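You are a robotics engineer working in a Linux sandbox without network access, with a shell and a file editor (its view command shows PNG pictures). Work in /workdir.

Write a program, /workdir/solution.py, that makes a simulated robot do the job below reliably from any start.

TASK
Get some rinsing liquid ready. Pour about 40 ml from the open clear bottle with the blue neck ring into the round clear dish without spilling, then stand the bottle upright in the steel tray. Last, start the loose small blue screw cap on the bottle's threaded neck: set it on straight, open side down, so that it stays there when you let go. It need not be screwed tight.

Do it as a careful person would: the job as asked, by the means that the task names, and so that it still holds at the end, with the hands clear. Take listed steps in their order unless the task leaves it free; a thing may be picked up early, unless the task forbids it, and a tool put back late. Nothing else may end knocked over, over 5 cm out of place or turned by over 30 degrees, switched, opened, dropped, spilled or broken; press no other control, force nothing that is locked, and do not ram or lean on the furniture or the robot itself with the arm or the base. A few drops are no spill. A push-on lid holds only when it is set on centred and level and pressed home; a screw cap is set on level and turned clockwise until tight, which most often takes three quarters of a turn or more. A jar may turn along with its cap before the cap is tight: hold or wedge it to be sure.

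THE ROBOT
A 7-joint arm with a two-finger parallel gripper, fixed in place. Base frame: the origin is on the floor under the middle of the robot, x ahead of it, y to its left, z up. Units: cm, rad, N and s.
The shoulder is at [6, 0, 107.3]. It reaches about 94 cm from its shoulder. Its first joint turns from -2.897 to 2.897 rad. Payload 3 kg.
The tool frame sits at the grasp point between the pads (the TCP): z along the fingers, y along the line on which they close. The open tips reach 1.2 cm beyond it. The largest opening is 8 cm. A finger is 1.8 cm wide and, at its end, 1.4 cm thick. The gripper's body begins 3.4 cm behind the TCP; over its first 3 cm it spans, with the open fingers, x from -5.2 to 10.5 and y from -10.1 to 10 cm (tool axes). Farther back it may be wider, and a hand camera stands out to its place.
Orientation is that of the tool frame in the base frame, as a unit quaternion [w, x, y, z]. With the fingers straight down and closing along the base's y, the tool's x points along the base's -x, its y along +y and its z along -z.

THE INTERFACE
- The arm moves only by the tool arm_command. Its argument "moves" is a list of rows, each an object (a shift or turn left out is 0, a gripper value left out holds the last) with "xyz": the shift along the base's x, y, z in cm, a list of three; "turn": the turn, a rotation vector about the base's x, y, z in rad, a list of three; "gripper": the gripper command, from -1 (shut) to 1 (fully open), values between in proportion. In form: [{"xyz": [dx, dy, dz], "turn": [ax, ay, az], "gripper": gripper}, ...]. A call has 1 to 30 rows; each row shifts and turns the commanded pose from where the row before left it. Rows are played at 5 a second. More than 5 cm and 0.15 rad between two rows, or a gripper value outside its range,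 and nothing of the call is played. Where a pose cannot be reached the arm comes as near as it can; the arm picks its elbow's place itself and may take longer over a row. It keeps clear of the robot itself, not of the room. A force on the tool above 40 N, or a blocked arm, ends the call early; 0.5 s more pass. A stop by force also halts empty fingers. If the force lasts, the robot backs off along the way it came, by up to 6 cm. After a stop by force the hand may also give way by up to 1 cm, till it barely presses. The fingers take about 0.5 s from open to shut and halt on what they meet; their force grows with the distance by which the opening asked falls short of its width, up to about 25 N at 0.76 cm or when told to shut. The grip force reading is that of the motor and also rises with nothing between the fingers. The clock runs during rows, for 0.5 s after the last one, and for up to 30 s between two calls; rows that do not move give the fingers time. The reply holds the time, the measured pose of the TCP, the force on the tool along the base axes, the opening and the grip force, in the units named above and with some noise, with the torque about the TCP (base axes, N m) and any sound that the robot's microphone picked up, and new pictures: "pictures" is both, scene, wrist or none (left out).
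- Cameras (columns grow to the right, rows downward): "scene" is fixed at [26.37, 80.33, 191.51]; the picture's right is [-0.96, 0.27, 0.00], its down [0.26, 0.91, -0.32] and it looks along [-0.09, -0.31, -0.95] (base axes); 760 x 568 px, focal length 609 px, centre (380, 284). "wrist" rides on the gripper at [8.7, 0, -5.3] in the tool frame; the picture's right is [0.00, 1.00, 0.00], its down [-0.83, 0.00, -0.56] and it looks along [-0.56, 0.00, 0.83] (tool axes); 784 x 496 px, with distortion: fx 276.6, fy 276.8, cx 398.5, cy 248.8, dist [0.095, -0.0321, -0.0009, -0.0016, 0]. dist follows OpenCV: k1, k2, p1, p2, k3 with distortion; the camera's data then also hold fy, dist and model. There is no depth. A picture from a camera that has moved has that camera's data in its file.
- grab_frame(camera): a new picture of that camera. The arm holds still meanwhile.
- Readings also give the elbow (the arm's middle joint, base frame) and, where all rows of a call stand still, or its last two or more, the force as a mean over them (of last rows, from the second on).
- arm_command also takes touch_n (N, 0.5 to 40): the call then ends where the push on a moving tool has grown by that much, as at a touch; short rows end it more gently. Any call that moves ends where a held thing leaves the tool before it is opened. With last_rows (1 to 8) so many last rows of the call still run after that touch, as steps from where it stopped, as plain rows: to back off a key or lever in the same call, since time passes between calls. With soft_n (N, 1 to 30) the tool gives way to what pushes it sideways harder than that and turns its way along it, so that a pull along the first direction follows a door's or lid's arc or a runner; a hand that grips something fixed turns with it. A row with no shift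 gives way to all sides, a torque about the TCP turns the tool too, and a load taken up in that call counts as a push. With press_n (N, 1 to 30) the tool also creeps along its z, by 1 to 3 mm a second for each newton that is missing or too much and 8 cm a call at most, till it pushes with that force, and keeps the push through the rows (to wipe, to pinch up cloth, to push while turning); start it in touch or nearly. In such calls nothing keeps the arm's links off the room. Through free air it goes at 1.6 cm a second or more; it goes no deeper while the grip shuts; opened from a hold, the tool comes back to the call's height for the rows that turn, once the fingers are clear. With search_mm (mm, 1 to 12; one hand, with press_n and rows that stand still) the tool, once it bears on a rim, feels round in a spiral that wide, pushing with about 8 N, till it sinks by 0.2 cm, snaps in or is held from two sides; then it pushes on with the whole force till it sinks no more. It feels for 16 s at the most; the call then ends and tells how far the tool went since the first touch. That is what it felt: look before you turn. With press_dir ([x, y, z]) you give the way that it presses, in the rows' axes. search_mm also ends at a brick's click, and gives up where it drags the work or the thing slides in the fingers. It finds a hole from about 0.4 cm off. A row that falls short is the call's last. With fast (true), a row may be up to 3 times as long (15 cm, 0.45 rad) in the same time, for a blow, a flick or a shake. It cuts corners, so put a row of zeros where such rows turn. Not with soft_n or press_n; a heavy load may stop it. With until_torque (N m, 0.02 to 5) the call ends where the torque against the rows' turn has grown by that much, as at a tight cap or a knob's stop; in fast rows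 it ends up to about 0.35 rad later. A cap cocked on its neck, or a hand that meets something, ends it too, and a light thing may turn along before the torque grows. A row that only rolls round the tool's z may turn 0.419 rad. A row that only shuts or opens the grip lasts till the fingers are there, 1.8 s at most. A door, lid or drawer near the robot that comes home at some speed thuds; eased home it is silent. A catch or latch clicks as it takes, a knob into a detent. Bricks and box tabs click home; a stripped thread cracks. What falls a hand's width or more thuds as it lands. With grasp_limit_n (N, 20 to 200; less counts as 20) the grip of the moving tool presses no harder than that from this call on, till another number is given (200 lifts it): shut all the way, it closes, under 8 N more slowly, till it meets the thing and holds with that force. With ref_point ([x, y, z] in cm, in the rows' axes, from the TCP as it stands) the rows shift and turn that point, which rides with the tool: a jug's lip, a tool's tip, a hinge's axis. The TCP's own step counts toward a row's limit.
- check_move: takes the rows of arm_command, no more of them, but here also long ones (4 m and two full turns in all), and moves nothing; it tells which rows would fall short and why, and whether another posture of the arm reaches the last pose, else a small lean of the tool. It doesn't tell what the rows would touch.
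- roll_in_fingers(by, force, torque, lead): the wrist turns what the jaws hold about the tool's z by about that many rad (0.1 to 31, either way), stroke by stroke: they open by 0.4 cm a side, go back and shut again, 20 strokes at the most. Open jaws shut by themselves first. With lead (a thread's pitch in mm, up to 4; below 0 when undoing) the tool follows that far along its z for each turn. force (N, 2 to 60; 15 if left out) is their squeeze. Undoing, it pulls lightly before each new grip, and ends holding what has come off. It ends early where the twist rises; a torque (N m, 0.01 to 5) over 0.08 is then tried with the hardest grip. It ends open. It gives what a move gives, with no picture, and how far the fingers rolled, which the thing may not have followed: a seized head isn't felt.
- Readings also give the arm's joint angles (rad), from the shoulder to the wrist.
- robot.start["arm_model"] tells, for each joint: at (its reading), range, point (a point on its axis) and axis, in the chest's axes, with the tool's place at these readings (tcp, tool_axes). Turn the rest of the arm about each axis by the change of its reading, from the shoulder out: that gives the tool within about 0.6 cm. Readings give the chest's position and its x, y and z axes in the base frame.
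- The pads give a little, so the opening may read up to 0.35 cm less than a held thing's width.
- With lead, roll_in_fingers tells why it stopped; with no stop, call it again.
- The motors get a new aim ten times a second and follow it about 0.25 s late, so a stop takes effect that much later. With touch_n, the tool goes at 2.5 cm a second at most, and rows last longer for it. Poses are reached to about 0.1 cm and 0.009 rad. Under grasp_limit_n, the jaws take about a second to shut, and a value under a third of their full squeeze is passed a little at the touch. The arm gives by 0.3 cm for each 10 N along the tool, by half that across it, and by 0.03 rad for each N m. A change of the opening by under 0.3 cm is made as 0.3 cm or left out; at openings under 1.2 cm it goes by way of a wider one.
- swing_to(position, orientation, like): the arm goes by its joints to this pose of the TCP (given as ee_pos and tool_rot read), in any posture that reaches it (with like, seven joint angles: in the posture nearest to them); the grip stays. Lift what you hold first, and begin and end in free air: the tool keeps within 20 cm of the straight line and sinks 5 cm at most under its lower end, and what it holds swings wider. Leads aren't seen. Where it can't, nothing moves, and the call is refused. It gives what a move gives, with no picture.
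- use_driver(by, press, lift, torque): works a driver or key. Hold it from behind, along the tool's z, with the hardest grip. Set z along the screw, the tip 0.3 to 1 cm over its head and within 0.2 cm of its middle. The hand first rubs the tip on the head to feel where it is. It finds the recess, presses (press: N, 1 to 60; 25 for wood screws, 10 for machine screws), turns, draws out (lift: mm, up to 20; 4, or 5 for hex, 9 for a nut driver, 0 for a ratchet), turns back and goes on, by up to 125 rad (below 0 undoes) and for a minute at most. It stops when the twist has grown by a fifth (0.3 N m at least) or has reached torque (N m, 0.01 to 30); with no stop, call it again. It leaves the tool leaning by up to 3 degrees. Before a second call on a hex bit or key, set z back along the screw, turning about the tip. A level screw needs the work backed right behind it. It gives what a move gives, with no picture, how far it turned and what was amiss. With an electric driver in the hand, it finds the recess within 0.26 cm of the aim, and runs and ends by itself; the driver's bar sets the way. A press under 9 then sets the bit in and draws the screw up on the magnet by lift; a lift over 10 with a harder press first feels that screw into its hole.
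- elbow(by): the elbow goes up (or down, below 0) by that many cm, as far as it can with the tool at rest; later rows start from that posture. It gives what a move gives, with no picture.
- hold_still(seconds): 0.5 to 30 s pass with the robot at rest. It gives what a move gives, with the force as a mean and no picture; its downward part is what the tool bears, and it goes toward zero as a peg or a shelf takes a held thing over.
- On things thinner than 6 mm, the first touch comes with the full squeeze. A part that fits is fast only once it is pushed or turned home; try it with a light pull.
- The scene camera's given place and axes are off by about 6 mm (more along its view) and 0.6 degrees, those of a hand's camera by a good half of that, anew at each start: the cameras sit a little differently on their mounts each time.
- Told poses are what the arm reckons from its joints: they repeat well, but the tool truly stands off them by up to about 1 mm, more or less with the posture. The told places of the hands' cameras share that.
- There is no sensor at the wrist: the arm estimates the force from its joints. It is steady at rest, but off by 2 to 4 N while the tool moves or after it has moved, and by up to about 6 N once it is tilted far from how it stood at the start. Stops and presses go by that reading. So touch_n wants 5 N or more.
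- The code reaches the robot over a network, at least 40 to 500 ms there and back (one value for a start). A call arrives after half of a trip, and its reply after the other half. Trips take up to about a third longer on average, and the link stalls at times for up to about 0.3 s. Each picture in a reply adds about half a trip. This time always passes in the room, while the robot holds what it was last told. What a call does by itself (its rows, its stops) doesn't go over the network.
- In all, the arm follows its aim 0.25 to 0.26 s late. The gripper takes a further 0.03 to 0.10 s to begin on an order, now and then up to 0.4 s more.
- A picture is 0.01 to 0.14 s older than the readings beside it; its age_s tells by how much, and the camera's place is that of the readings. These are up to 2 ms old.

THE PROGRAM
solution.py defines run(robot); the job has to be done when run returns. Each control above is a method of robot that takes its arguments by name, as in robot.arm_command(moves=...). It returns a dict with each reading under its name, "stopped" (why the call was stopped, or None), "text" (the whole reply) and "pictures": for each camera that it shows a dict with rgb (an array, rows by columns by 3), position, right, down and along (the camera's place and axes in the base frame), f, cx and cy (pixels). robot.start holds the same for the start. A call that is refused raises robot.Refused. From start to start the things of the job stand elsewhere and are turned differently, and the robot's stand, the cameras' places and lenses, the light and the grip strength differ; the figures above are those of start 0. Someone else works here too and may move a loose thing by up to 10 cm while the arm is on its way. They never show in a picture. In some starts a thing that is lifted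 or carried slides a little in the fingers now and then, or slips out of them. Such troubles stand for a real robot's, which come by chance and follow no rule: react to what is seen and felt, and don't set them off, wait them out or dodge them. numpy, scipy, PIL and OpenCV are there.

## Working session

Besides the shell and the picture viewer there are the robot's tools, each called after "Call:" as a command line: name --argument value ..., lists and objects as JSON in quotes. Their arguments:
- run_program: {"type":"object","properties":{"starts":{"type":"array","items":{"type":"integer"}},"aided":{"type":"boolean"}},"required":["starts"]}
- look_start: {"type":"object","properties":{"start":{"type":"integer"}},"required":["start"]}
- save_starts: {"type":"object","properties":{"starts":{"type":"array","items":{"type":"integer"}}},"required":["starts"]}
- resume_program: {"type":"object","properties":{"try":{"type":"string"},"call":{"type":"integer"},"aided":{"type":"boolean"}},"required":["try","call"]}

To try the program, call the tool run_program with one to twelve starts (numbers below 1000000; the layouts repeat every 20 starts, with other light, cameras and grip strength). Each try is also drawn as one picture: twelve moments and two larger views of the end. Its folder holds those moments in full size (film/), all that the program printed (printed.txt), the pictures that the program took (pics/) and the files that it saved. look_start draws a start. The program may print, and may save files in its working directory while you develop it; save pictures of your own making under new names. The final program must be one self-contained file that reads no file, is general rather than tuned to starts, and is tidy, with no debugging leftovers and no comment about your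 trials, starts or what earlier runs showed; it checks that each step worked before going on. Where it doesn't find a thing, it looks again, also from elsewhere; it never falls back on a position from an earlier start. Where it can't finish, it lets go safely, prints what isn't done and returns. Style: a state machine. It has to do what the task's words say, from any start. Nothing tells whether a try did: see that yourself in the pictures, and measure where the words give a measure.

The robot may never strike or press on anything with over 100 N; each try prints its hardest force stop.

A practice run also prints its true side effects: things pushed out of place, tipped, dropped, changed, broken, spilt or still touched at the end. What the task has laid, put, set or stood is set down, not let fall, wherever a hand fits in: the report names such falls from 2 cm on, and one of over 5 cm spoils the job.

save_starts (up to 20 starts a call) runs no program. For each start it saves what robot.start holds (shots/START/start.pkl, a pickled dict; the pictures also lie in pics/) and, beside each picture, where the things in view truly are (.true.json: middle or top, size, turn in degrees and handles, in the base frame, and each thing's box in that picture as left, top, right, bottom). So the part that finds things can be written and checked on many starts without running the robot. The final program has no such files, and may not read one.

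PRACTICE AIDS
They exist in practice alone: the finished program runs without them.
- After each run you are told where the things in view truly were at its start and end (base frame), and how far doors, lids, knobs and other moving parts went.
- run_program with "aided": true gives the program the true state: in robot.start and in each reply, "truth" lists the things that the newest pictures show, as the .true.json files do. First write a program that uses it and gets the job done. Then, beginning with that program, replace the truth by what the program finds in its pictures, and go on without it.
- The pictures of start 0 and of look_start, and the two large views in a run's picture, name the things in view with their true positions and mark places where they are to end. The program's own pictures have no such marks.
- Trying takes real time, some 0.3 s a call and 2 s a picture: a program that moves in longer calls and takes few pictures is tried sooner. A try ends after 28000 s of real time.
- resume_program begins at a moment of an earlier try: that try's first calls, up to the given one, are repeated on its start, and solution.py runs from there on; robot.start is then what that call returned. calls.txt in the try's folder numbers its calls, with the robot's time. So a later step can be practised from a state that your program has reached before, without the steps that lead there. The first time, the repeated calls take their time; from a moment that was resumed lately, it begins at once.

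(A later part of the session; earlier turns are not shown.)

```bash
cd /workdir/dev && wc -l *.py && cat build.sh && cat p1_head.py && cat p4_arm.py
```

```text
    62 base.py
    47 devtail.py
    49 e1.py
    47 e2.py
    23 e3.py
    12 e4.py
    36 kin.py
    18 mos.py
    31 off.py
    68 p1_head.py
   228 p2_vision.py
    75 p3_measure.py
   207 p4_arm.py
   624 p5_job.py
   514 p5_old.py
    26 replay.py
    24 t1.py
    17 t10.py
    18 t11.py
    29 t12.py
    13 t13.py
    37 t2.py
    21 t3.py
    23 t4.py
    17 t5.py
    26 t6.py
    20 t7.py
    19 t8.py
    24 t9.py
   578 vis.py
    34 vis0.py
  2967 total
#!/bin/bash
cd /workdir/dev
cat p1_head.py p2_vision.py p3_measure.py p4_arm.py > vis.py
if [ "$1" = final ]; then cat vis.py p5_job.py | grep -v '#DEV$' > ../solution.py
else cat vis.py p5_job.py devtail.py $1 > ../solution.py; fi
python3 -c "import sys; sys.path.insert(0,'..'); import solution"; rm -rf ../__pycache__
"""Pour 40 ml from the bottle into the dish, stand the bottle in the tray, start its cap.

Units are cm, rad, N and s; places are in the robot's base frame unless said otherwise.
"""
from collections import Counter, namedtuple

import cv2
import numpy as np
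from scipy import ndimage
from scipy.optimize import least_squares
from scipy.spatial.transform import Rotation

UP = np.array([0.0, 0.0, 1.0])
BENCH_Z = 86.0

# Shapes of the things; heights count from each thing's foot.
BOTTLE_RADIUS, BOTTLE_HEIGHT = 2.75, 14.8
RING_HEIGHT, RING_RADIUS, RING_ROUNDING = 13.1, 1.395, 0.095
LIQUID_RADIUS = 2.6
CAP_RADIUS, CAP_HEIGHT = 1.475, 1.53
DISH_RADIUS, DISH_FOOT_RADIUS, DISH_HEIGHT = 4.95, 4.5, 4.0
TRAY_HALF, TRAY_HEIGHT, TRAY_FLOOR = np.array([6.5, 4.5]), 2.2, 0.37

Pose = namedtuple("Pose", "position axes")


def unit(v):
    return v / np.linalg.norm(v, axis=-1, keepdims=True)


def turn(vector):
    return Rotation.from_rotvec(vector).as_matrix()


def turn_between(start, end):
    return Rotation.from_matrix(end @ start.T).as_rotvec()


def shifted(pose, shift):
    return Pose(pose.position + shift, pose.axes)


def carried(frame, pose):
    """A pose that is given within frame, in the base frame."""
    return Pose(frame.position + frame.axes @ pose.position, frame.axes @ pose.axes)


def within(frame, pose):
    return Pose((pose.position - frame.position) @ frame.axes, frame.axes.T @ pose.axes)


def heading(angle):
    angle = np.asarray(angle, float)
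    return np.stack([np.cos(angle), np.sin(angle), np.zeros_like(angle)], -1)


def bearing(v):
    return float(np.arctan2(v[1], v[0]))


def flat_distance(a, b):
    return float(np.hypot(a[0] - b[0], a[1] - b[1]))


def ramp(x, zero, one):
    return np.clip((x - zero) / (one - zero), 0.0, 1.0)


# ---------------------------------------------------------------- the arm

class Trouble(Exception):
    """A step did not work out as planned; lost names a thing that has to be searched for."""

    def __init__(self, message, lost=None):
        super().__init__(message)
        self.lost = lost


def facing(azimuth, pitch=0.0):
    """Tool axes with the fingers toward azimuth, pitched down, the camera on top or in front."""
    ahead = heading(azimuth)
    x = np.sin(pitch) * ahead + np.cos(pitch) * UP
    z = np.cos(pitch) * ahead - np.sin(pitch) * UP
    return np.c_[x, np.cross(z, x), z]


def between(start, end, share):
    return Pose(start.position + share * (end.position - start.position),
                turn(share * turn_between(start.axes, end.axes)) @ start.axes)


def filled_box(*spans):
    grids = np.meshgrid(*(np.linspace(low, high, int((high - low) / 1.3) + 2) for low, high in spans))
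    return np.stack(grids, -1).reshape(-1, 3)


def hand_points(opening):
    """Points that fill the hand, its camera and the wrist, in tool axes."""
    half = opening / 2
    parts = [filled_box((-3.1, 3.1), (-10.2, 10.2), (-13.5, -6.0)),
             filled_box((-2.3, 2.3), (-10.2, 10.2), (-6.0, -3.4)),
             filled_box((-5.2, -3.0), (-2.0, 2.0), (-10.5, -5.0)),
             filled_box((3.0, 10.8), (-1.6, 1.6), (-11.0, -3.4)),
             filled_box((-3.5, 3.5), (-9.0, -3.0), (-16.5, -10.5))]
    parts += [circle(4.6, z, 16) for z in np.arange(-30.0, -9.0, 2.0)]
    for side in (np.array([1, 1, 1]), np.array([1, -1, 1])):
        parts += [side * filled_box((-0.9, 0.9), (half, half + 1.5), (-1.0, 1.2)),
                  side * filled_box((-0.9, 0.9), (half + 0.8, half + 2.8), (-3.4, -1.8))]
    return np.vstack(parts)


def clearance(points, name, thing):
    """The least distance from points to a thing that stands on the bench."""
    offset = points - thing.foot
    if name == "tray":
        beyond = np.abs((offset @ turn(UP * thing.yaw))[:, :2]) - TRAY_HALF
        aside, height = np.linalg.norm(np.maximum(beyond, 0), axis=1) + np.minimum(beyond.max(1), 0), TRAY_HEIGHT
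    else:
        radius, height = {"bottle": (BOTTLE_RADIUS, BOTTLE_HEIGHT), "cap": (CAP_RADIUS, CAP_HEIGHT),
                          "dish": (DISH_RADIUS, DISH_HEIGHT)}[name]
        aside = np.hypot(offset[:, 0], offset[:, 1]) - radius
    above = offset[:, 2] - height
    return float((np.hypot(np.maximum(aside, 0), np.maximum(above, 0))
                  + np.minimum(np.maximum(aside, above), 0)).min())


class Kinematics:
    """The arm's model, to judge poses before going to them."""

    def __init__(self, start):
        model, chest = start["arm_model"], np.array(start["chest position"])
        self.rest, self.range = np.array(model["at"]), np.array(model["range"])
        self.points, self.tcp = chest + model["point"], chest + model["tcp"]
        self.tool = np.array(model["tool_axes"]).T
        self.joint_axes = unit(np.array(model["axis"]))
        self.shoulder = self.points[0]

    def forward(self, joints):
        steps = turn(self.joint_axes * (joints - self.rest)[:, None])
        rotation, shift, points, axes = np.eye(3), np.zeros(3), [], []
        for point, axis, step in zip(self.points, self.joint_axes, steps):
            points.append(rotation @ point + shift)
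            axes.append(rotation @ axis)
            shift = shift + rotation @ (point - step @ point)
            rotation = rotation @ step
        return Pose(rotation @ self.tcp + shift, rotation @ self.tool), np.array(points), np.array(axes)

    def solve(self, pose, joints):
        """Joint angles near the given ones that reach pose, or None."""
        for _ in range(30):
            now, points, axes = self.forward(joints)
            error = np.r_[(pose.position - now.position) / 30, turn_between(now.axes, pose.axes)]
            if np.linalg.norm(error) < 2e-3:
                return joints
            jacobian = np.vstack([np.cross(axes, now.position - points).T / 30, axes.T])
            step = jacobian.T @ np.linalg.solve(jacobian @ jacobian.T + 1e-3 * np.eye(6), error)
            joints = np.clip(joints + step * min(1.0, 0.3 / np.abs(step).max()), *self.range.T)
        return None

    def margin(self, joints):
        """How far a posture is from joint limits, a stretched elbow and a low wrist, in rad."""
        wrist = self.forward(joints)[1][4]
        return min((joints - self.range[:, 0]).min(), (self.range[:, 1] - joints).min(),
                   joints[3] - 0.5, (wrist[2] - BENCH_Z - 8.0) / 8.0)

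    def follow(self, poses, joints):
        """The least margin on the way through poses, and the last posture."""
        least = np.inf
        for pose in poses:
            joints = self.solve(pose, joints)
            if joints is None:
                return -np.inf, None
            least = min(least, self.margin(joints))
        return least, joints

    def posture_for(self, pose):
        """An elbow-up posture with the plain wrist that reaches pose, or None."""
        outward = bearing(pose.position - self.shoulder)
        azimuth = bearing(np.cross(UP, pose.axes[:, 1]))
        pitch = np.arctan2(-pose.axes[2, 2], pose.axes[2, 0])
        aside = (azimuth - outward + np.pi) % (2 * np.pi) - np.pi
        level = max(0.0, 1 - pitch / (np.pi / 2))
        side = 1.0 if aside > 0.8 * (1 - level) else -1.0
        roll = level * side * 0.6 + (1 - level) * (side * np.pi - aside)
        return self.solve(pose, np.array([outward - 0.25 * side * level, 0.45, 0.0, 1.9,
                                          1.55 * side * level, 1.0, roll]))


class Arm:
    """Smooth moves on top of the robot's rows, and its newest readings."""

    def __init__(self, robot):
        self.robot = robot
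        self.reply = robot.start
        self.aim = self.pose

    @property
    def pose(self):
        w, x, y, z = self.reply["tool_rot"]
        return Pose(np.array(self.reply["ee_pos"], float), Rotation.from_quat([x, y, z, w]).as_matrix())

    @property
    def joints(self):
        return np.array(self.reply["joint angles"], float)

    @property
    def opening(self):
        return self.reply["gripper_width"]

    def _take(self, reply):
        """Keeps a reply; tells whether the tool is where it was sent."""
        self.reply = reply
        arrived = (not reply["stopped"] and np.linalg.norm(self.pose.position - self.aim.position) < 0.7
                   and np.linalg.norm(turn_between(self.pose.axes, self.aim.axes)) < 0.04)
        if not arrived:
            self.aim = self.pose
        return arrived

    @staticmethod
    def rows(start, poses):
        return [{"xyz": (b.position - a.position).tolist(), "turn": turn_between(a.axes, b.axes).tolist()}
                for a, b in zip([start] + poses, poses)]

    def play(self, poses, gripper=None, **options):
        """Goes through poses, one a row; False if the tool stopped short."""
        for first in range(0, len(poses), 30):
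            part = poses[first:first + 30]
            rows = self.rows(self.aim, part)
            if gripper is not None:
                rows[0]["gripper"] = gripper
            self.aim = part[-1]
            if not self._take(self.robot.arm_command(moves=rows, pictures="none", **options)):
                return False
        return True

    def eased(self, waypoints, speed, spin):
        """Rows along waypoints that start and end gently; speed in cm/s and spin in rad/s at most."""
        poses = [self.aim] + list(waypoints)
        times = np.r_[0, np.cumsum([max(np.linalg.norm(b.position - a.position) / speed,
                                        np.linalg.norm(turn_between(a.axes, b.axes)) / spin, 1e-6)
                                    for a, b in zip(poses, poses[1:])])]
        rows = 5 * times[-1]
        calls = int(np.ceil(rows / 26))
        count = int(np.ceil(rows / calls)) + (3 if rows > 1 else 0) if calls == 1 else 30
        pace = np.minimum(np.minimum(np.arange(1, count + 1), np.arange(count, 0, -1)), 4)
        progress = np.cumsum(np.tile(pace, calls)) / (pace.sum() * calls) * times[-1]
        legs = np.clip(np.searchsorted(times, progress) - 1, 0, len(poses) - 2)
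        return [between(poses[k], poses[k + 1], (t - times[k]) / (times[k + 1] - times[k]))
                for k, t in zip(legs, progress)]

    def go(self, *waypoints, speed=18.0, spin=0.65, **options):
        if not self.play(self.eased(waypoints, speed, spin), **options):
            raise Trouble("the arm stopped short: %s" % (self.reply["stopped"] or "out of reach"))

    def swing(self, pose, joints):
        x, y, z, w = Rotation.from_matrix(pose.axes).as_quat()
        reply = self.robot.swing_to(position=pose.position.tolist(), orientation=[w, x, y, z],
                                    like=joints.tolist())
        self.aim = pose
        if not self._take(reply):
            raise Trouble("the swing stopped short")

    def grip(self, opening, **options):
        rows = [{"gripper": float(np.clip(opening / 4 - 1, -1, 1))}, {}, {}]
        self._take(self.robot.arm_command(moves=rows, pictures="none", **options))

    def wait(self, seconds):
        self._take(self.robot.hold_still(seconds=seconds))

    def picture(self, camera):
        reply = self.robot.grab_frame(camera=camera)
        self.reply = {**self.reply, **reply}
        return reply["pictures"][camera]
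```

```bash
cd /workdir/dev && cat p5_job.py
```

```text
# ---------------------------------------------------------------- the job

POUR, STAND, CLOSE = "pour 40 ml into the dish", "stand the bottle in the tray", "start the cap on the neck"

WANTED_ML, SHORT_BY_ML = 40.0, 2.5
ML_PER_CM = np.pi * LIQUID_RADIUS ** 2
# Tilted by POUR_TILT, the bottle drains toward POUR_LEVEL; each further rad lowers that by LEVEL_PER_RAD.
# After DRAIN_SECONDS it still lags behind that level by a share of the dose.
POUR_TILT, POUR_LEVEL, LEVEL_PER_RAD = np.radians(85.0), 5.53, 24.0
DRAIN_SECONDS, DRAIN_LAG = 6.0, 0.14
PEEK_TILT = np.radians(60.0)

GRIP_HEIGHT, CARRY_HEIGHT, SWING_HEIGHT = 8.0, 2.8, 30.0
CAP_GRIP_HEIGHT, CAP_CARRY_HEIGHT = 1.5, 24.0
OPEN, BOTTLE_SQUEEZE, CAP_OPENING = 8.0, 4.5, 4.8
REACH, MOVED_BY = 92.0, 12.0

BOTTLE_PROFILE = np.array([[2.75, 0, 0], [2.75, 0, 5.0], [2.75, 0, 7.5], [2.75, 0, 9.8],
                           [2.1, 0, 11.4], [1.5, 0, RING_HEIGHT], [1.2, 0, BOTTLE_HEIGHT]])
CAP_TRIES = 0.15 * np.array([[0, 0], [1, 0], [-1, 0], [0, 1], [0, -1], [2, 0], [-2, 0],
                             [1, 1], [-1, -1], [1, -1], [-1, 1]])


def holding(held, foot, azimuth, tilt=0.0):
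    """The tool pose that puts a thing's foot at foot, tipped toward azimuth; held is its pose in the tool."""
    axes = turn(UP * azimuth) @ turn([0.0, tilt, 0.0]) @ held.axes.T
    return Pose(foot - axes @ held.position, axes)


def plain_hold(height, pitch):
    """The pose in the tool of a thing gripped squarely at height, the fingers pitched down."""
    axes = facing(0.0, pitch).T
    return Pose(axes @ (-height * UP), axes)


SIDE_HOLD = plain_hold(GRIP_HEIGHT, 0.0)


def entry(foot, azimuth):
    """The hand's way in to a standing bottle, from behind and above."""
    grip = holding(SIDE_HOLD, foot, azimuth)
    return [shifted(grip, up * UP - back * heading(azimuth))
            for back, up in ((9.0, 5.0), (4.5, 1.0), (0.0, 0.0))]


def overlook(foot, azimuth, height=SWING_HEIGHT, back=7.0):
    """A tool pose from which the wrist camera looks down at a standing bottle."""
    return Pose(foot + height * UP - back * heading(azimuth), facing(azimuth, 0.95))


def pouring(held, dish, azimuth, tilt):
    """The tool pose on the way from upright beside the dish to the lip over it, just clear of the rim."""
    profile = BOTTLE_PROFILE @ (turn(UP * azimuth) @ turn([0.0, tilt, 0.0])).T
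    share = ramp(tilt, 0.0, PEEK_TILT)
    foot = dish - (10.0 - 9.0 * share) * heading(azimuth) - profile[-1]
    foot[2] = dish[2] + CARRY_HEIGHT + share * (DISH_HEIGHT + 1.2 - CARRY_HEIGHT) - profile[:, 2].min()
    return holding(held, foot, azimuth, tilt)


class Job:
    """The state machine: each state does one step, checks it and names the next state."""

    VISITS = 10

    def __init__(self, robot):
        self.robot = robot
        self.arm = Arm(robot)
        self.model = Kinematics(robot.start)
        self.camera = within(self.arm.pose, camera_pose(robot.start["pictures"]["wrist"]))
        self.mount = Mount()
        self.bench = np.r_[self.model.shoulder[:2], BENCH_Z]
        self.things = {}
        self.views = []
        self.side, self.azimuth, self.pitch = -1.0, 0.0, np.pi / 2
        self.carrying = None
        self.held = None
        self.held_as_seen = None
        self.taken_from = None
        self.full_level = self.level = None
        self.last_dose = None
        self.tilt_bias = 0.0
        self.done = {POUR: False, STAND: False, CLOSE: False}

    def run(self):
        state, visits = self.survey, Counter()
        while state is not None:
            visits[state] += 1
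            if visits[state] > self.VISITS:
                state = self.give_up
            print("%.0f s: %s" % (self.arm.reply["time_s"], state.__name__))
            self.robot.tag = state.__name__  #DEV
            self.robot.job = self  #DEV
            try:
                state = state()
            except (Trouble, self.robot.Refused) as trouble:
                print("  trouble:", trouble)
                self.things.pop(getattr(trouble, "lost", None), None)
                state = None if state == self.give_up else self.recover
        for step, done in self.done.items():
            print(("done: " if done else "NOT done: ") + step)

    # ------------------------------------------------------------ looking

    def wrist_view(self):
        """A picture whose camera is placed by the tool's pose, so that eye and hand agree."""
        return View(self.arm.picture("wrist"), self.mount.correction, carried(self.arm.pose, self.camera))

    def refine(self, view, *names):
        """Updates the things that a wrist picture shows well; returns their names."""
        seen = []
        for name in names:
            known = self.things[name].foot
            sighting = find(name, view, np.r_[known[:2], self.bench[2]], MOVED_BY)
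            if sighting and sighting.score > 0.55 and np.linalg.norm(sighting.foot - view.position) < 60:
                self.things[name] = sighting
                seen.append(name)
                dev_compare(self, name, sighting)  #DEV
        return seen

    def look_for_missing(self, view, centre, reach):
        for name in FINDERS:
            sighting = None if name in self.things else find(name, view, centre, reach)
            if sighting:
                self.things[name] = sighting
                dev_compare(self, name, sighting)  #DEV
        return len(self.things) == len(FINDERS)

    def sight_ring(self, view):
        """Measures where the standing bottle is; False if it has gone from where it stood."""
        known = self.things["bottle"].foot
        foot = fit_body(view, RING, known, np.eye(3))
        if foot is None or flat_distance(foot, known) > 1.5:
            sighting = find("bottle", view, known, MOVED_BY)
            if sighting is None:
                raise Trouble("the bottle is not in view", lost="bottle")
            foot = fit_body(view, RING, sighting.foot, np.eye(3))
            if foot is None or flat_distance(foot, known) > 1.5:
                self.things["bottle"] = sighting
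                self.mount.new_place()
                return False
        foot = self.mount.add(view, foot + RING_HEIGHT * UP) - RING_HEIGHT * UP
        view.remount(self.mount.correction)
        self.things["bottle"] = Sighting(foot, None, 1.0)
        dev_compare(self, "bottle", self.things["bottle"])  #DEV
        return True

    def held_pose(self):
        return carried(self.arm.pose, self.held)

    def grips(self, radius):
        return abs(self.arm.opening + 0.05 - 2 * radius) < 0.4

    def follow_bottle(self, view):
        """Keeps up with the bottle in the fingers; True if it has slid since the last look."""
        tool, bottle = self.arm.pose, self.held_pose()
        fits = (fit_body(view, RING, bottle.position - drop * bottle.axes[:, 2], bottle.axes, search=0.7)
                for drop in (0.0, 1.0, 2.0))
        foot = next((fit for fit in fits if fit is not None), None)
        if foot is None or not self.grips(BOTTLE_RADIUS):
            raise Trouble("the bottle is not in the fingers as it was")
        seen = (foot - tool.position) @ tool.axes
        if self.held_as_seen is None:
            self.held_as_seen = seen
        shift = seen - self.held_as_seen
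        ring = foot + RING_HEIGHT * bottle.axes[:, 2]
        pixels = np.linalg.norm(view.project(ring) - view.project(ring - tool.axes @ shift))
        print("    ring in hand", seen, "shift", shift, "px %.2f" % pixels, self.arm.opening, self.arm.reply["gripper_force"])  #DEV
        if pixels < 1.0 and np.linalg.norm(shift) < 0.1:
            return False
        print("  the bottle has slid by %.2f cm" % np.linalg.norm(shift))
        self.held, self.held_as_seen = shifted(self.held, shift), seen
        return True

    def read_level(self, view, bottle):
        """The liquid's level, which is never above the last one read nor far below it."""
        span = (3.0, 9.7) if self.level is None else (self.level - 2.4, self.level + 0.4)
        level, clearness = liquid_level(view, bottle.position, bottle.axes[:, 2], *span)
        print("    level %.2f clear %.2f" % (level, clearness))  #DEV
        return level, clearness

    # ------------------------------------------------------------ planning

    def outward(self, point):
        return bearing(point - self.model.shoulder)

    def room(self, poses, opening, *names):
        """The least gap between the hand at poses and the named things."""
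        points = np.vstack([pose.position + hand_points(opening) @ pose.axes.T for pose in poses])
        return min(clearance(points, name, self.things[name]) for name in names)

    def ease(self, poses):
        """The arm's least margin along poses."""
        joints = self.model.posture_for(poses[0])
        return -np.inf if joints is None else self.model.follow(poses, joints)[0]

    def best_azimuth(self, point, side, poses_for, *obstacles):
        """Of the ways to face point from one side, the one with most margin and room: (merit, azimuth)."""
        choices = []
        for aside in np.radians(np.arange(15, 101, 7)):
            azimuth = self.outward(point) + side * aside
            poses = poses_for(azimuth)
            merit = min(self.ease(poses), 0.5)
            if obstacles:
                merit = min(merit, (self.room(poses, OPEN, *obstacles) - 0.3) / 1.5)
            choices.append((merit - 0.05 * abs(aside - 0.95), azimuth))
        return max(choices)

    def plan_grip(self, side, foot):
        return self.best_azimuth(foot, side, lambda azimuth: entry(foot, azimuth), "dish", "tray")

    def plan_pour(self, side):
        dish, tilts = self.things["dish"].foot, np.radians([0, 20, 40, 60, 75, 90])
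        return self.best_azimuth(dish, side, lambda azimuth: [pouring(SIDE_HOLD, dish, azimuth, t) for t in tilts])

    def plan_side(self):
        """From which side the hand comes at the bottle, for all that is still to do with it."""
        def merit(side):
            plans = [self.plan_grip(side, self.things["bottle"].foot), self.plan_grip(side, self.place_in_tray())]
            if not self.done[POUR]:
                plans.append(self.plan_pour(side))
            print("    side", side, [round(float(p[0]), 2) for p in plans])  #DEV
            return min(plans)[0] - 0.1 * side
        return max((-1.0, 1.0), key=merit)

    def place_in_tray(self):
        """The tray's middle, or a little along it if that leaves the hand more room at the cap."""
        tray, cap = self.things["tray"], self.things["cap"]
        places = [tray.foot + along * heading(tray.yaw) + TRAY_FLOOR * UP for along in (0, -0.8, 0.8, -1.6, 1.6)]
        return max(places, key=lambda place: min(flat_distance(place, cap.foot), 11.0))

    def plan_cap(self):
        """The azimuth and pitch at which the hand takes the cap with most room."""
        cap, choices = self.things["cap"].foot, []
        for pitch in np.radians([90, 75, 100, 62]):
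            held = plain_hold(CAP_GRIP_HEIGHT, pitch)
            for aside in np.radians(np.arange(-285, 16, 15)):
                azimuth = self.outward(cap) + aside
                poses = [holding(held, cap + up * UP, azimuth) for up in (0.0, 3.0, 7.0, 11.0, CAP_CARRY_HEIGHT)]
                room = self.room(poses, CAP_OPENING, "bottle", "dish", "tray")
                if room > 0.2:
                    merit = min(self.ease([poses[0], poses[-1]]), room / 4, 0.5)
                    choices.append((merit - 0.02 * abs(aside + 1.3) - 0.5 * abs(pitch - np.pi / 2), azimuth, pitch))
            if choices and max(choices)[0] > 0.2:
                break
        if not choices or max(choices)[0] < -0.3:
            raise Trouble("there is no room to take the cap")
        print("    cap plan", np.array(max(choices)))  #DEV
        return max(choices)[1:]

    # ------------------------------------------------------------ moving

    def rise(self, height):
        lift = self.bench[2] + height - self.arm.aim.position[2]
        if lift > 0.1:
            self.arm.go(shifted(self.arm.aim, lift * UP))

    def swing(self, pose):
        joints = self.model.posture_for(pose)
        if joints is None:
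            raise Trouble("a pose is out of reach")
        start = self.arm.joints
        parts = int(np.abs(joints - start).max() / 2.2) + 1
        for share in np.arange(1, parts) / parts:
            midway = start + share * (joints - start)
            self.arm.swing(self.model.forward(midway)[0], midway)
        self.arm.swing(pose, joints)

    def carry(self, place, azimuth):
        """Takes the upright bottle to above place, low over the bench, and watches it on the way."""
        start, first = self.held_pose().position, self.azimuth
        sweep = (azimuth - first + np.pi) % (2 * np.pi) - np.pi
        way = np.linspace([*start[:2], self.bench[2]], [*place[:2], self.bench[2]], 30)
        over_dish = clearance(way, "dish", self.things["dish"]) < BOTTLE_RADIUS + 1.0
        height = (DISH_HEIGHT + 0.8 if over_dish else CARRY_HEIGHT) * UP
        for share in np.linspace(0, 1, int(flat_distance(start, place) / 14) + 2):
            self.azimuth = first + share * sweep
            foot = way[0] + share * (way[-1] - way[0]) + height
            self.arm.go(holding(self.held, foot, self.azimuth), speed=9.0, spin=0.4)
            self.follow_bottle(self.wrist_view())
            if np.linalg.norm(self.held.position - SIDE_HOLD.position) > 2.0:
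                raise Trouble("the bottle has slid down in the fingers")

    def tip(self, start, end, spin):
        tilts = np.linspace(start, end, int(abs(end - start) / 0.15) + 2)[1:]
        self.arm.go(*(pouring(self.held, self.things["dish"].foot, self.azimuth, t) for t in tilts),
                    speed=12.0, spin=spin)

    def bottle_tilt(self):
        return float(np.arccos(min(self.held_pose().axes[2, 2], 1.0)))

    def lower(self, place):
        """Sinks the held thing till it bears on something; returns how far above place that is."""
        target = holding(self.held, place - 0.9 * UP, self.azimuth)
        for _ in range(6):
            before = self.arm.pose.position
            if self.arm.play(self.arm.eased([target], 1.5, 0.3), touch_n=6.0):
                break
            if np.linalg.norm(self.arm.pose.position - before) < 0.2:
                break
        print("    lowered to", self.held_pose().position - place)  #DEV
        return self.held_pose().position[2] - place[2]

    def release_bottle(self):
        """Opens the fingers and backs out the way they came."""
        foot = self.held_pose().position
        self.arm.grip(OPEN)
        self.carrying = None
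        self.things["bottle"] = Sighting(np.r_[foot[:2], min(foot[2], self.bench[2] + TRAY_FLOOR)], None, 1.0)
        self.mount.new_place()
        back = -heading(self.azimuth)
        self.arm.go(shifted(self.arm.aim, 4.5 * back + 1.0 * UP), speed=5.0)
        if self.arm.reply.get("time_s") and self.level: self.dev_level()  #DEV
< truncated lines 313-321 >
... or lets it stand where it has slipped to."""
        if self.carrying == "bottle":
            if self.grips(BOTTLE_RADIUS):
                if self.bottle_tilt() > 0.1:
                    self.tip(self.bottle_tilt(), 0.0, 0.5)
                place = self.taken_from
                if np.linalg.norm(self.held.position - SIDE_HOLD.position) > 2.0 or self.taken_from is None:
                    place = np.r_[self.held_pose().position[:2], self.bench[2]]
                else:
                    self.taken_from = None
                    self.carry(place, self.plan_grip(self.side, place)[1])
                self.lower(place)
            self.release_bottle()
        elif self.carrying == "cap":
            if self.grips(CAP_RADIUS) and self.taken_from is not None:
                place, self.taken_from = self.taken_from, None
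                self.azimuth = self.plan_cap()[0]
                self.rise(CAP_CARRY_HEIGHT)
                self.swing(holding(self.held, place + CAP_CARRY_HEIGHT * UP, self.azimuth))
                self.arm.go(holding(self.held, place + 1.0 * UP, self.azimuth))
                self.lower(place)
            self.arm.grip(CAP_OPENING)
            self.carrying = None
        self.rise(CAP_CARRY_HEIGHT)

    # ------------------------------------------------------------ states

    def next_step(self):
        return self.view_cap if self.done[STAND] else self.view_bottle

    def survey(self):
        """Finds the things in the scene picture."""
        if self.look_for_missing(View(self.arm.picture("scene")), self.bench, REACH):
            return self.next_step()
        return self.search

    def search(self):
        """Looks for missing things from several places, which also takes the arm out of the scene's way."""
        known = [self.outward(thing.foot) for thing in self.things.values()]
        middle = np.mean(known) if known else self.outward(self.arm.pose.position)
        self.rise(SWING_HEIGHT)
        for azimuth in middle + np.array([0.0, 0.45, 0.9, -0.45, -0.9]):
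            self.swing(overlook(self.bench + 55.0 * heading(azimuth), azimuth - 0.3))
            if (self.look_for_missing(self.wrist_view(), self.bench + 60.0 * heading(azimuth), 30.0)
                    or self.look_for_missing(View(self.arm.picture("scene")), self.bench, REACH)):
                return self.next_step()
        print("  not found:", ", ".join(name for name in FINDERS if name not in self.things))
        return self.give_up

    def view_bottle(self):
        """Looks at the bottle from above, from two directions, which also calibrates the camera."""
        self.side = self.plan_side()
        foot = self.things["bottle"].foot
        azimuths = [a for a in self.outward(foot) + self.side * np.radians(np.arange(10, 111, 10))
                    if self.ease([overlook(foot, a), overlook(foot, a, 18.0, 2.0)]) > 0.25]
        if not azimuths:
            raise Trouble("the bottle is out of reach", lost="bottle")
        self.rise(SWING_HEIGHT)
        self.arm.grip(OPEN, grasp_limit_n=200)
        self.swing(overlook(foot, azimuths[-1]))
        self.views = [self.wrist_view()]
        if not self.refine(self.views[0], "bottle"):
            raise Trouble("the bottle is not in view", lost="bottle")
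        self.mount.new_place()
        if flat_distance(self.things["bottle"].foot, foot) > 4.0 or not self.sight_ring(self.views[0]):
            return self.view_bottle
        for azimuth in (azimuths[-1], azimuths[0]):
            self.arm.go(overlook(self.things["bottle"].foot, azimuth, 18.0, 2.0))
            self.views.append(self.wrist_view())
            if not self.sight_ring(self.views[-1]):
                return self.view_bottle
        for view in self.views:
            self.refine(view.remount(self.mount.correction), "dish", "tray", "cap")
        return self.grasp_bottle

    def grasp_bottle(self):
        """Comes at the bottle from the side, reads its level on the way and grips it."""
        merit, self.azimuth = self.plan_grip(self.side, self.things["bottle"].foot)
        if merit < 0:
            raise Trouble("there is no room to take the bottle")
        levels = []
        for stage in range(3):
            pose = entry(self.things["bottle"].foot, self.azimuth)[stage]
            if stage == 0:
                self.arm.go(shifted(pose, 7.0 * UP), pose)
            else:
                self.arm.go(pose, speed=9.0)
            view = self.wrist_view()
            if not self.sight_ring(view):
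                self.arm.go(shifted(self.arm.aim, 12.0 * UP - 4.0 * heading(self.azimuth)))
                return self.view_bottle
            levels.append(self.read_level(view, Pose(self.things["bottle"].foot, np.eye(3)))[0])
            if stage == 0:
                self.views.append(view)
        foot = self.taken_from = self.things["bottle"].foot
        if self.full_level is None:
            self.bench[2] = foot[2]
        for view in self.views:
            self.refine(view.remount(self.mount.correction), "dish", "tray", "cap")
        self.views = []
        self.arm.go(shifted(self.arm.aim, foot + GRIP_HEIGHT * UP - self.arm.pose.position))
        self.arm.grip(BOTTLE_SQUEEZE)
        self.carrying, self.held_as_seen = "bottle", None
        self.held = within(self.arm.pose, Pose(foot, turn(UP * self.azimuth)))
        view = self.wrist_view()
        self.follow_bottle(view)
        levels.append(self.read_level(view, self.held_pose())[0])
        self.level = float(np.median(levels[1:]))
        if self.full_level is None:
            self.full_level = self.level
        self.done[STAND] = False
        return self.judge_amount

    def judge_amount(self):
        """Works out from the level how much has been poured, and learns from the last dose."""
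        poured = (self.full_level - self.level) * ML_PER_CM
        print("  %.1f ml poured so far" % poured)
        if self.last_dose is not None:
            tilt, before = self.last_dose
            self.tilt_bias = tilt - self.tilt_for(before, self.level)
            print("    DOSE tilt %.2f from %.2f got %.2f bias %.2f" % (np.degrees(tilt), before, self.level, np.degrees(self.tilt_bias)))  #DEV
            self.last_dose = None
        self.done[POUR] = self.done[POUR] or poured > WANTED_ML - SHORT_BY_ML
        return self.stand_bottle if self.done[POUR] else self.pour

    @staticmethod
    def tilt_for(before, after):
        return POUR_TILT + (POUR_LEVEL - after + DRAIN_LAG * (before - after)) / LEVEL_PER_RAD

    def pour(self):
        """One dose: tips the bottle till it drains to a set level, rights it and reads the level."""
        missing = WANTED_ML - (self.full_level - self.level) * ML_PER_CM
        dose = missing if missing < 20 else missing - 11
        tilt = self.tilt_for(self.level, self.level - dose / ML_PER_CM) + self.tilt_bias
        merit, azimuth = self.plan_pour(self.side)
        if merit < 0:
            raise Trouble("the dish is out of reach", lost="dish")
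        place = carried(pouring(self.held, self.things["dish"].foot, azimuth, 0.0), self.held).position
        if flat_distance(place, self.held_pose().position) > 1.0:
            self.carry(place, azimuth)

        self.tip(0.0, PEEK_TILT, 0.5)
        view = self.wrist_view()
        if self.follow_bottle(view):
            return self.regrip
        dish = fit_outline(view, np.minimum(view.grey, 0.6), DISH, self.things["dish"].foot, 0.02, search=1.0)
        dev_compare(self, "dish", dish)  #DEV
        if dish.score < 0.45:
            self.tip(PEEK_TILT, 0.0, 0.5)
            if not self.refine(view, "dish"):
                raise Trouble("the dish is not under the lip", lost="dish")
            return self.pour
        self.things["dish"] = dish

        self.tip(PEEK_TILT, tilt - 0.02, 0.35)
        self.last_dose = tilt, self.level
        self.tip(tilt - 0.02, 2 * tilt - 0.02 - self.bottle_tilt(), 0.35)
        self.arm.wait(DRAIN_SECONDS)
        self.last_dose = self.bottle_tilt(), self.level
        self.tip(tilt, 0.0, 0.5)
        self.arm.wait(1.0)
        view = self.wrist_view()
        if self.follow_bottle(view):
            return self.regrip
        level, clearness = self.read_level(view, self.held_pose())
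        if clearness < 0.4:
            return self.regrip
        self.level = level
        return self.judge_amount

    def regrip(self):
        """Stands the bottle down, where it rights itself and its level can be read anew."""
        self.free_hand()
        return self.view_bottle

    def stand_bottle(self):
        place = self.place_in_tray()
        merit, azimuth = self.plan_grip(self.side, place)
        if merit < 0:
            raise Trouble("there is no room at the tray", lost="tray")
        self.carry(place, azimuth)
        if abs(self.lower(place)) > 0.6:
            raise Trouble("the bottle does not meet the tray's floor", lost="tray")
        self.release_bottle()
        return self.check_tray

    def check_tray(self):
        """Looks from above whether the bottle stands inside the tray."""
        self.arm.go(overlook(self.things["bottle"].foot, self.azimuth, 24.0))
        view = self.wrist_view()
        self.sight_ring(view)
        if "tray" not in self.refine(view, "tray", "cap"):
            raise Trouble("the tray is not in view", lost="tray")
        tray = self.things["tray"]
        offset = (self.things["bottle"].foot - tray.foot) @ turn(UP * tray.yaw)
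        print("    in tray at", offset)  #DEV
        self.done[STAND] = bool((np.abs(offset[:2]) < TRAY_HALF - BOTTLE_RADIUS - 0.3).all())
        return self.next_step()

    def view_cap(self):
        self.azimuth, self.pitch = self.plan_cap()
        before = self.things["cap"].foot
        self.rise(CAP_CARRY_HEIGHT)
        self.swing(holding(plain_hold(CAP_GRIP_HEIGHT, self.pitch), before + CAP_CARRY_HEIGHT * UP, self.azimuth))
        if not self.refine(self.wrist_view(), "cap"):
            raise Trouble("the cap is not in view", lost="cap")
        return self.view_cap if flat_distance(before, self.things["cap"].foot) > 1.0 else self.grasp_cap

    def grasp_cap(self):
        held, foot = plain_hold(CAP_GRIP_HEIGHT, self.pitch), self.things["cap"].foot
        for up, speed in ((8.0, 16.0), (2.5, 8.0), (0.0, 5.0)):
            self.arm.go(holding(held, foot + up * UP, self.azimuth), speed=speed, gripper=CAP_OPENING / 4 - 1)
            view = self.wrist_view()
            cap = fit_outline(view, view.dye, CAP, foot, 0.008)
            dev_compare(self, "cap", cap)  #DEV
            if cap.score < 0.5:
                return self.view_cap
            foot = self.taken_from = cap.foot
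        self.arm.grip(0.0, grasp_limit_n=20)
        self.carrying = "cap"
        self.held = within(self.arm.pose, Pose(foot, turn(UP * self.azimuth)))
        self.held.position[1] = 0.0
        self.follow_cap(self.wrist_view())
        self.rise(CAP_CARRY_HEIGHT)
        return self.view_neck

    def follow_cap(self, view):
        """Checks that the cap is in the fingers."""
        if not self.grips(CAP_RADIUS):
            raise Trouble("the cap is not in the fingers")
        tool, cap = self.arm.pose, self.held_pose()
        foot = fit_body(view, CAP, cap.position, cap.axes)
        print("    cap in hand", self.held.position, foot if foot is None else ((foot - tool.position) @ tool.axes, view.project(foot + 0.75 * cap.axes[:, 2])), self.arm.opening, self.arm.reply["gripper_force"])  #DEV

    def view_neck(self):
        """Turns the hand about the neck, which shows the neck's axis free of camera errors."""
        def over(azimuth, gap):
            return holding(self.held, self.things["bottle"].foot + (BOTTLE_HEIGHT + gap) * UP, azimuth)

        turns = (0.0, 0.7, 1.4)
        starts = sorted(self.outward(self.things["bottle"].foot) + np.radians(np.arange(-270, -84, 15)),
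                        key=lambda a: abs((a - self.azimuth + np.pi) % (2 * np.pi) - np.pi))
        start = next((a for a in starts if self.ease([over(a, 8.0)] + [over(a + t, 1.0) for t in turns]) > 0.2), None)
        if start is None:
            raise Trouble("the bottle's neck is out of reach")
        self.rise(CAP_CARRY_HEIGHT)
        self.swing(over(start, 8.0))
        self.mount.new_place()
        if not self.sight_ring(self.wrist_view()):
            return self.view_neck
        for self.azimuth in start + np.array(turns):
            self.arm.go(over(self.azimuth, 1.0))
            view = self.wrist_view()
            self.follow_cap(view)
            if not self.sight_ring(view):
                return self.view_neck
        return self.set_cap

    def set_cap(self):
        """Dips the cap onto the neck, a little aside if it bears on the rim, and gives it a short turn."""
        for aside in CAP_TRIES:
            top = self.things["bottle"].foot + BOTTLE_HEIGHT * UP + turn(UP * self.azimuth)[:, :2] @ aside
            above = holding(self.held, top + 0.35 * UP, self.azimuth)
            self.arm.go(above, speed=4.0)
            self.arm.go(shifted(self.arm.aim, above.position - self.arm.pose.position))
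            self.arm.go(shifted(self.arm.aim, -0.9 * UP), speed=1.5)
            print("    try", aside, self.held_pose().position - top, self.arm.reply["ft_force"])  #DEV
            self.wrist_view()  #DEV
            if self.held_pose().position[2] < top[2] - 0.4:
                break
            self.arm.go(shifted(self.arm.aim, 1.0 * UP), speed=4.0)
        else:
            raise Trouble("the cap does not go onto the neck")
        self.arm.go(shifted(self.arm.aim, -0.7 * UP), speed=1.5)
        print("    pressed", self.held_pose().position - top, self.arm.reply["ft_force"])  #DEV
        self.azimuth -= 1.0
        self.arm.go(Pose(top + turn(-1.0 * UP) @ (self.arm.aim.position - top), turn(-1.0 * UP) @ self.arm.aim.axes), spin=0.5)
        print("    turned", self.held_pose().position - top, self.arm.reply["ft_force"], self.arm.reply["wrist_torque"])  #DEV
        self.arm.go(shifted(self.arm.aim, (self.arm.pose.position[2] - self.arm.aim.position[2]) * UP))
        self.arm.grip(CAP_OPENING + 1.0)
        self.carrying = None
        self.arm.go(shifted(self.arm.aim, 3.0 * UP), speed=6.0)
        return self.check_cap

    def check_cap(self):
        view = self.wrist_view()
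        seat = self.things["bottle"].foot + (BOTTLE_HEIGHT - 0.95) * UP
        foot = fit_body(view, CAP, seat, np.eye(3))
        print("    cap on neck", foot if foot is None else foot - seat, fit_outline(view, view.dye, CAP, seat, 0.008))  #DEV
        self.done[CLOSE] = foot is not None and np.linalg.norm(foot - seat) < 0.45
        self.rise(SWING_HEIGHT)
        return None

    def recover(self):
        self.free_hand()
        return self.next_step() if len(self.things) == len(FINDERS) else self.search

    def give_up(self):
        self.free_hand()
        return None


def run(robot):
    Job(robot).run()
```

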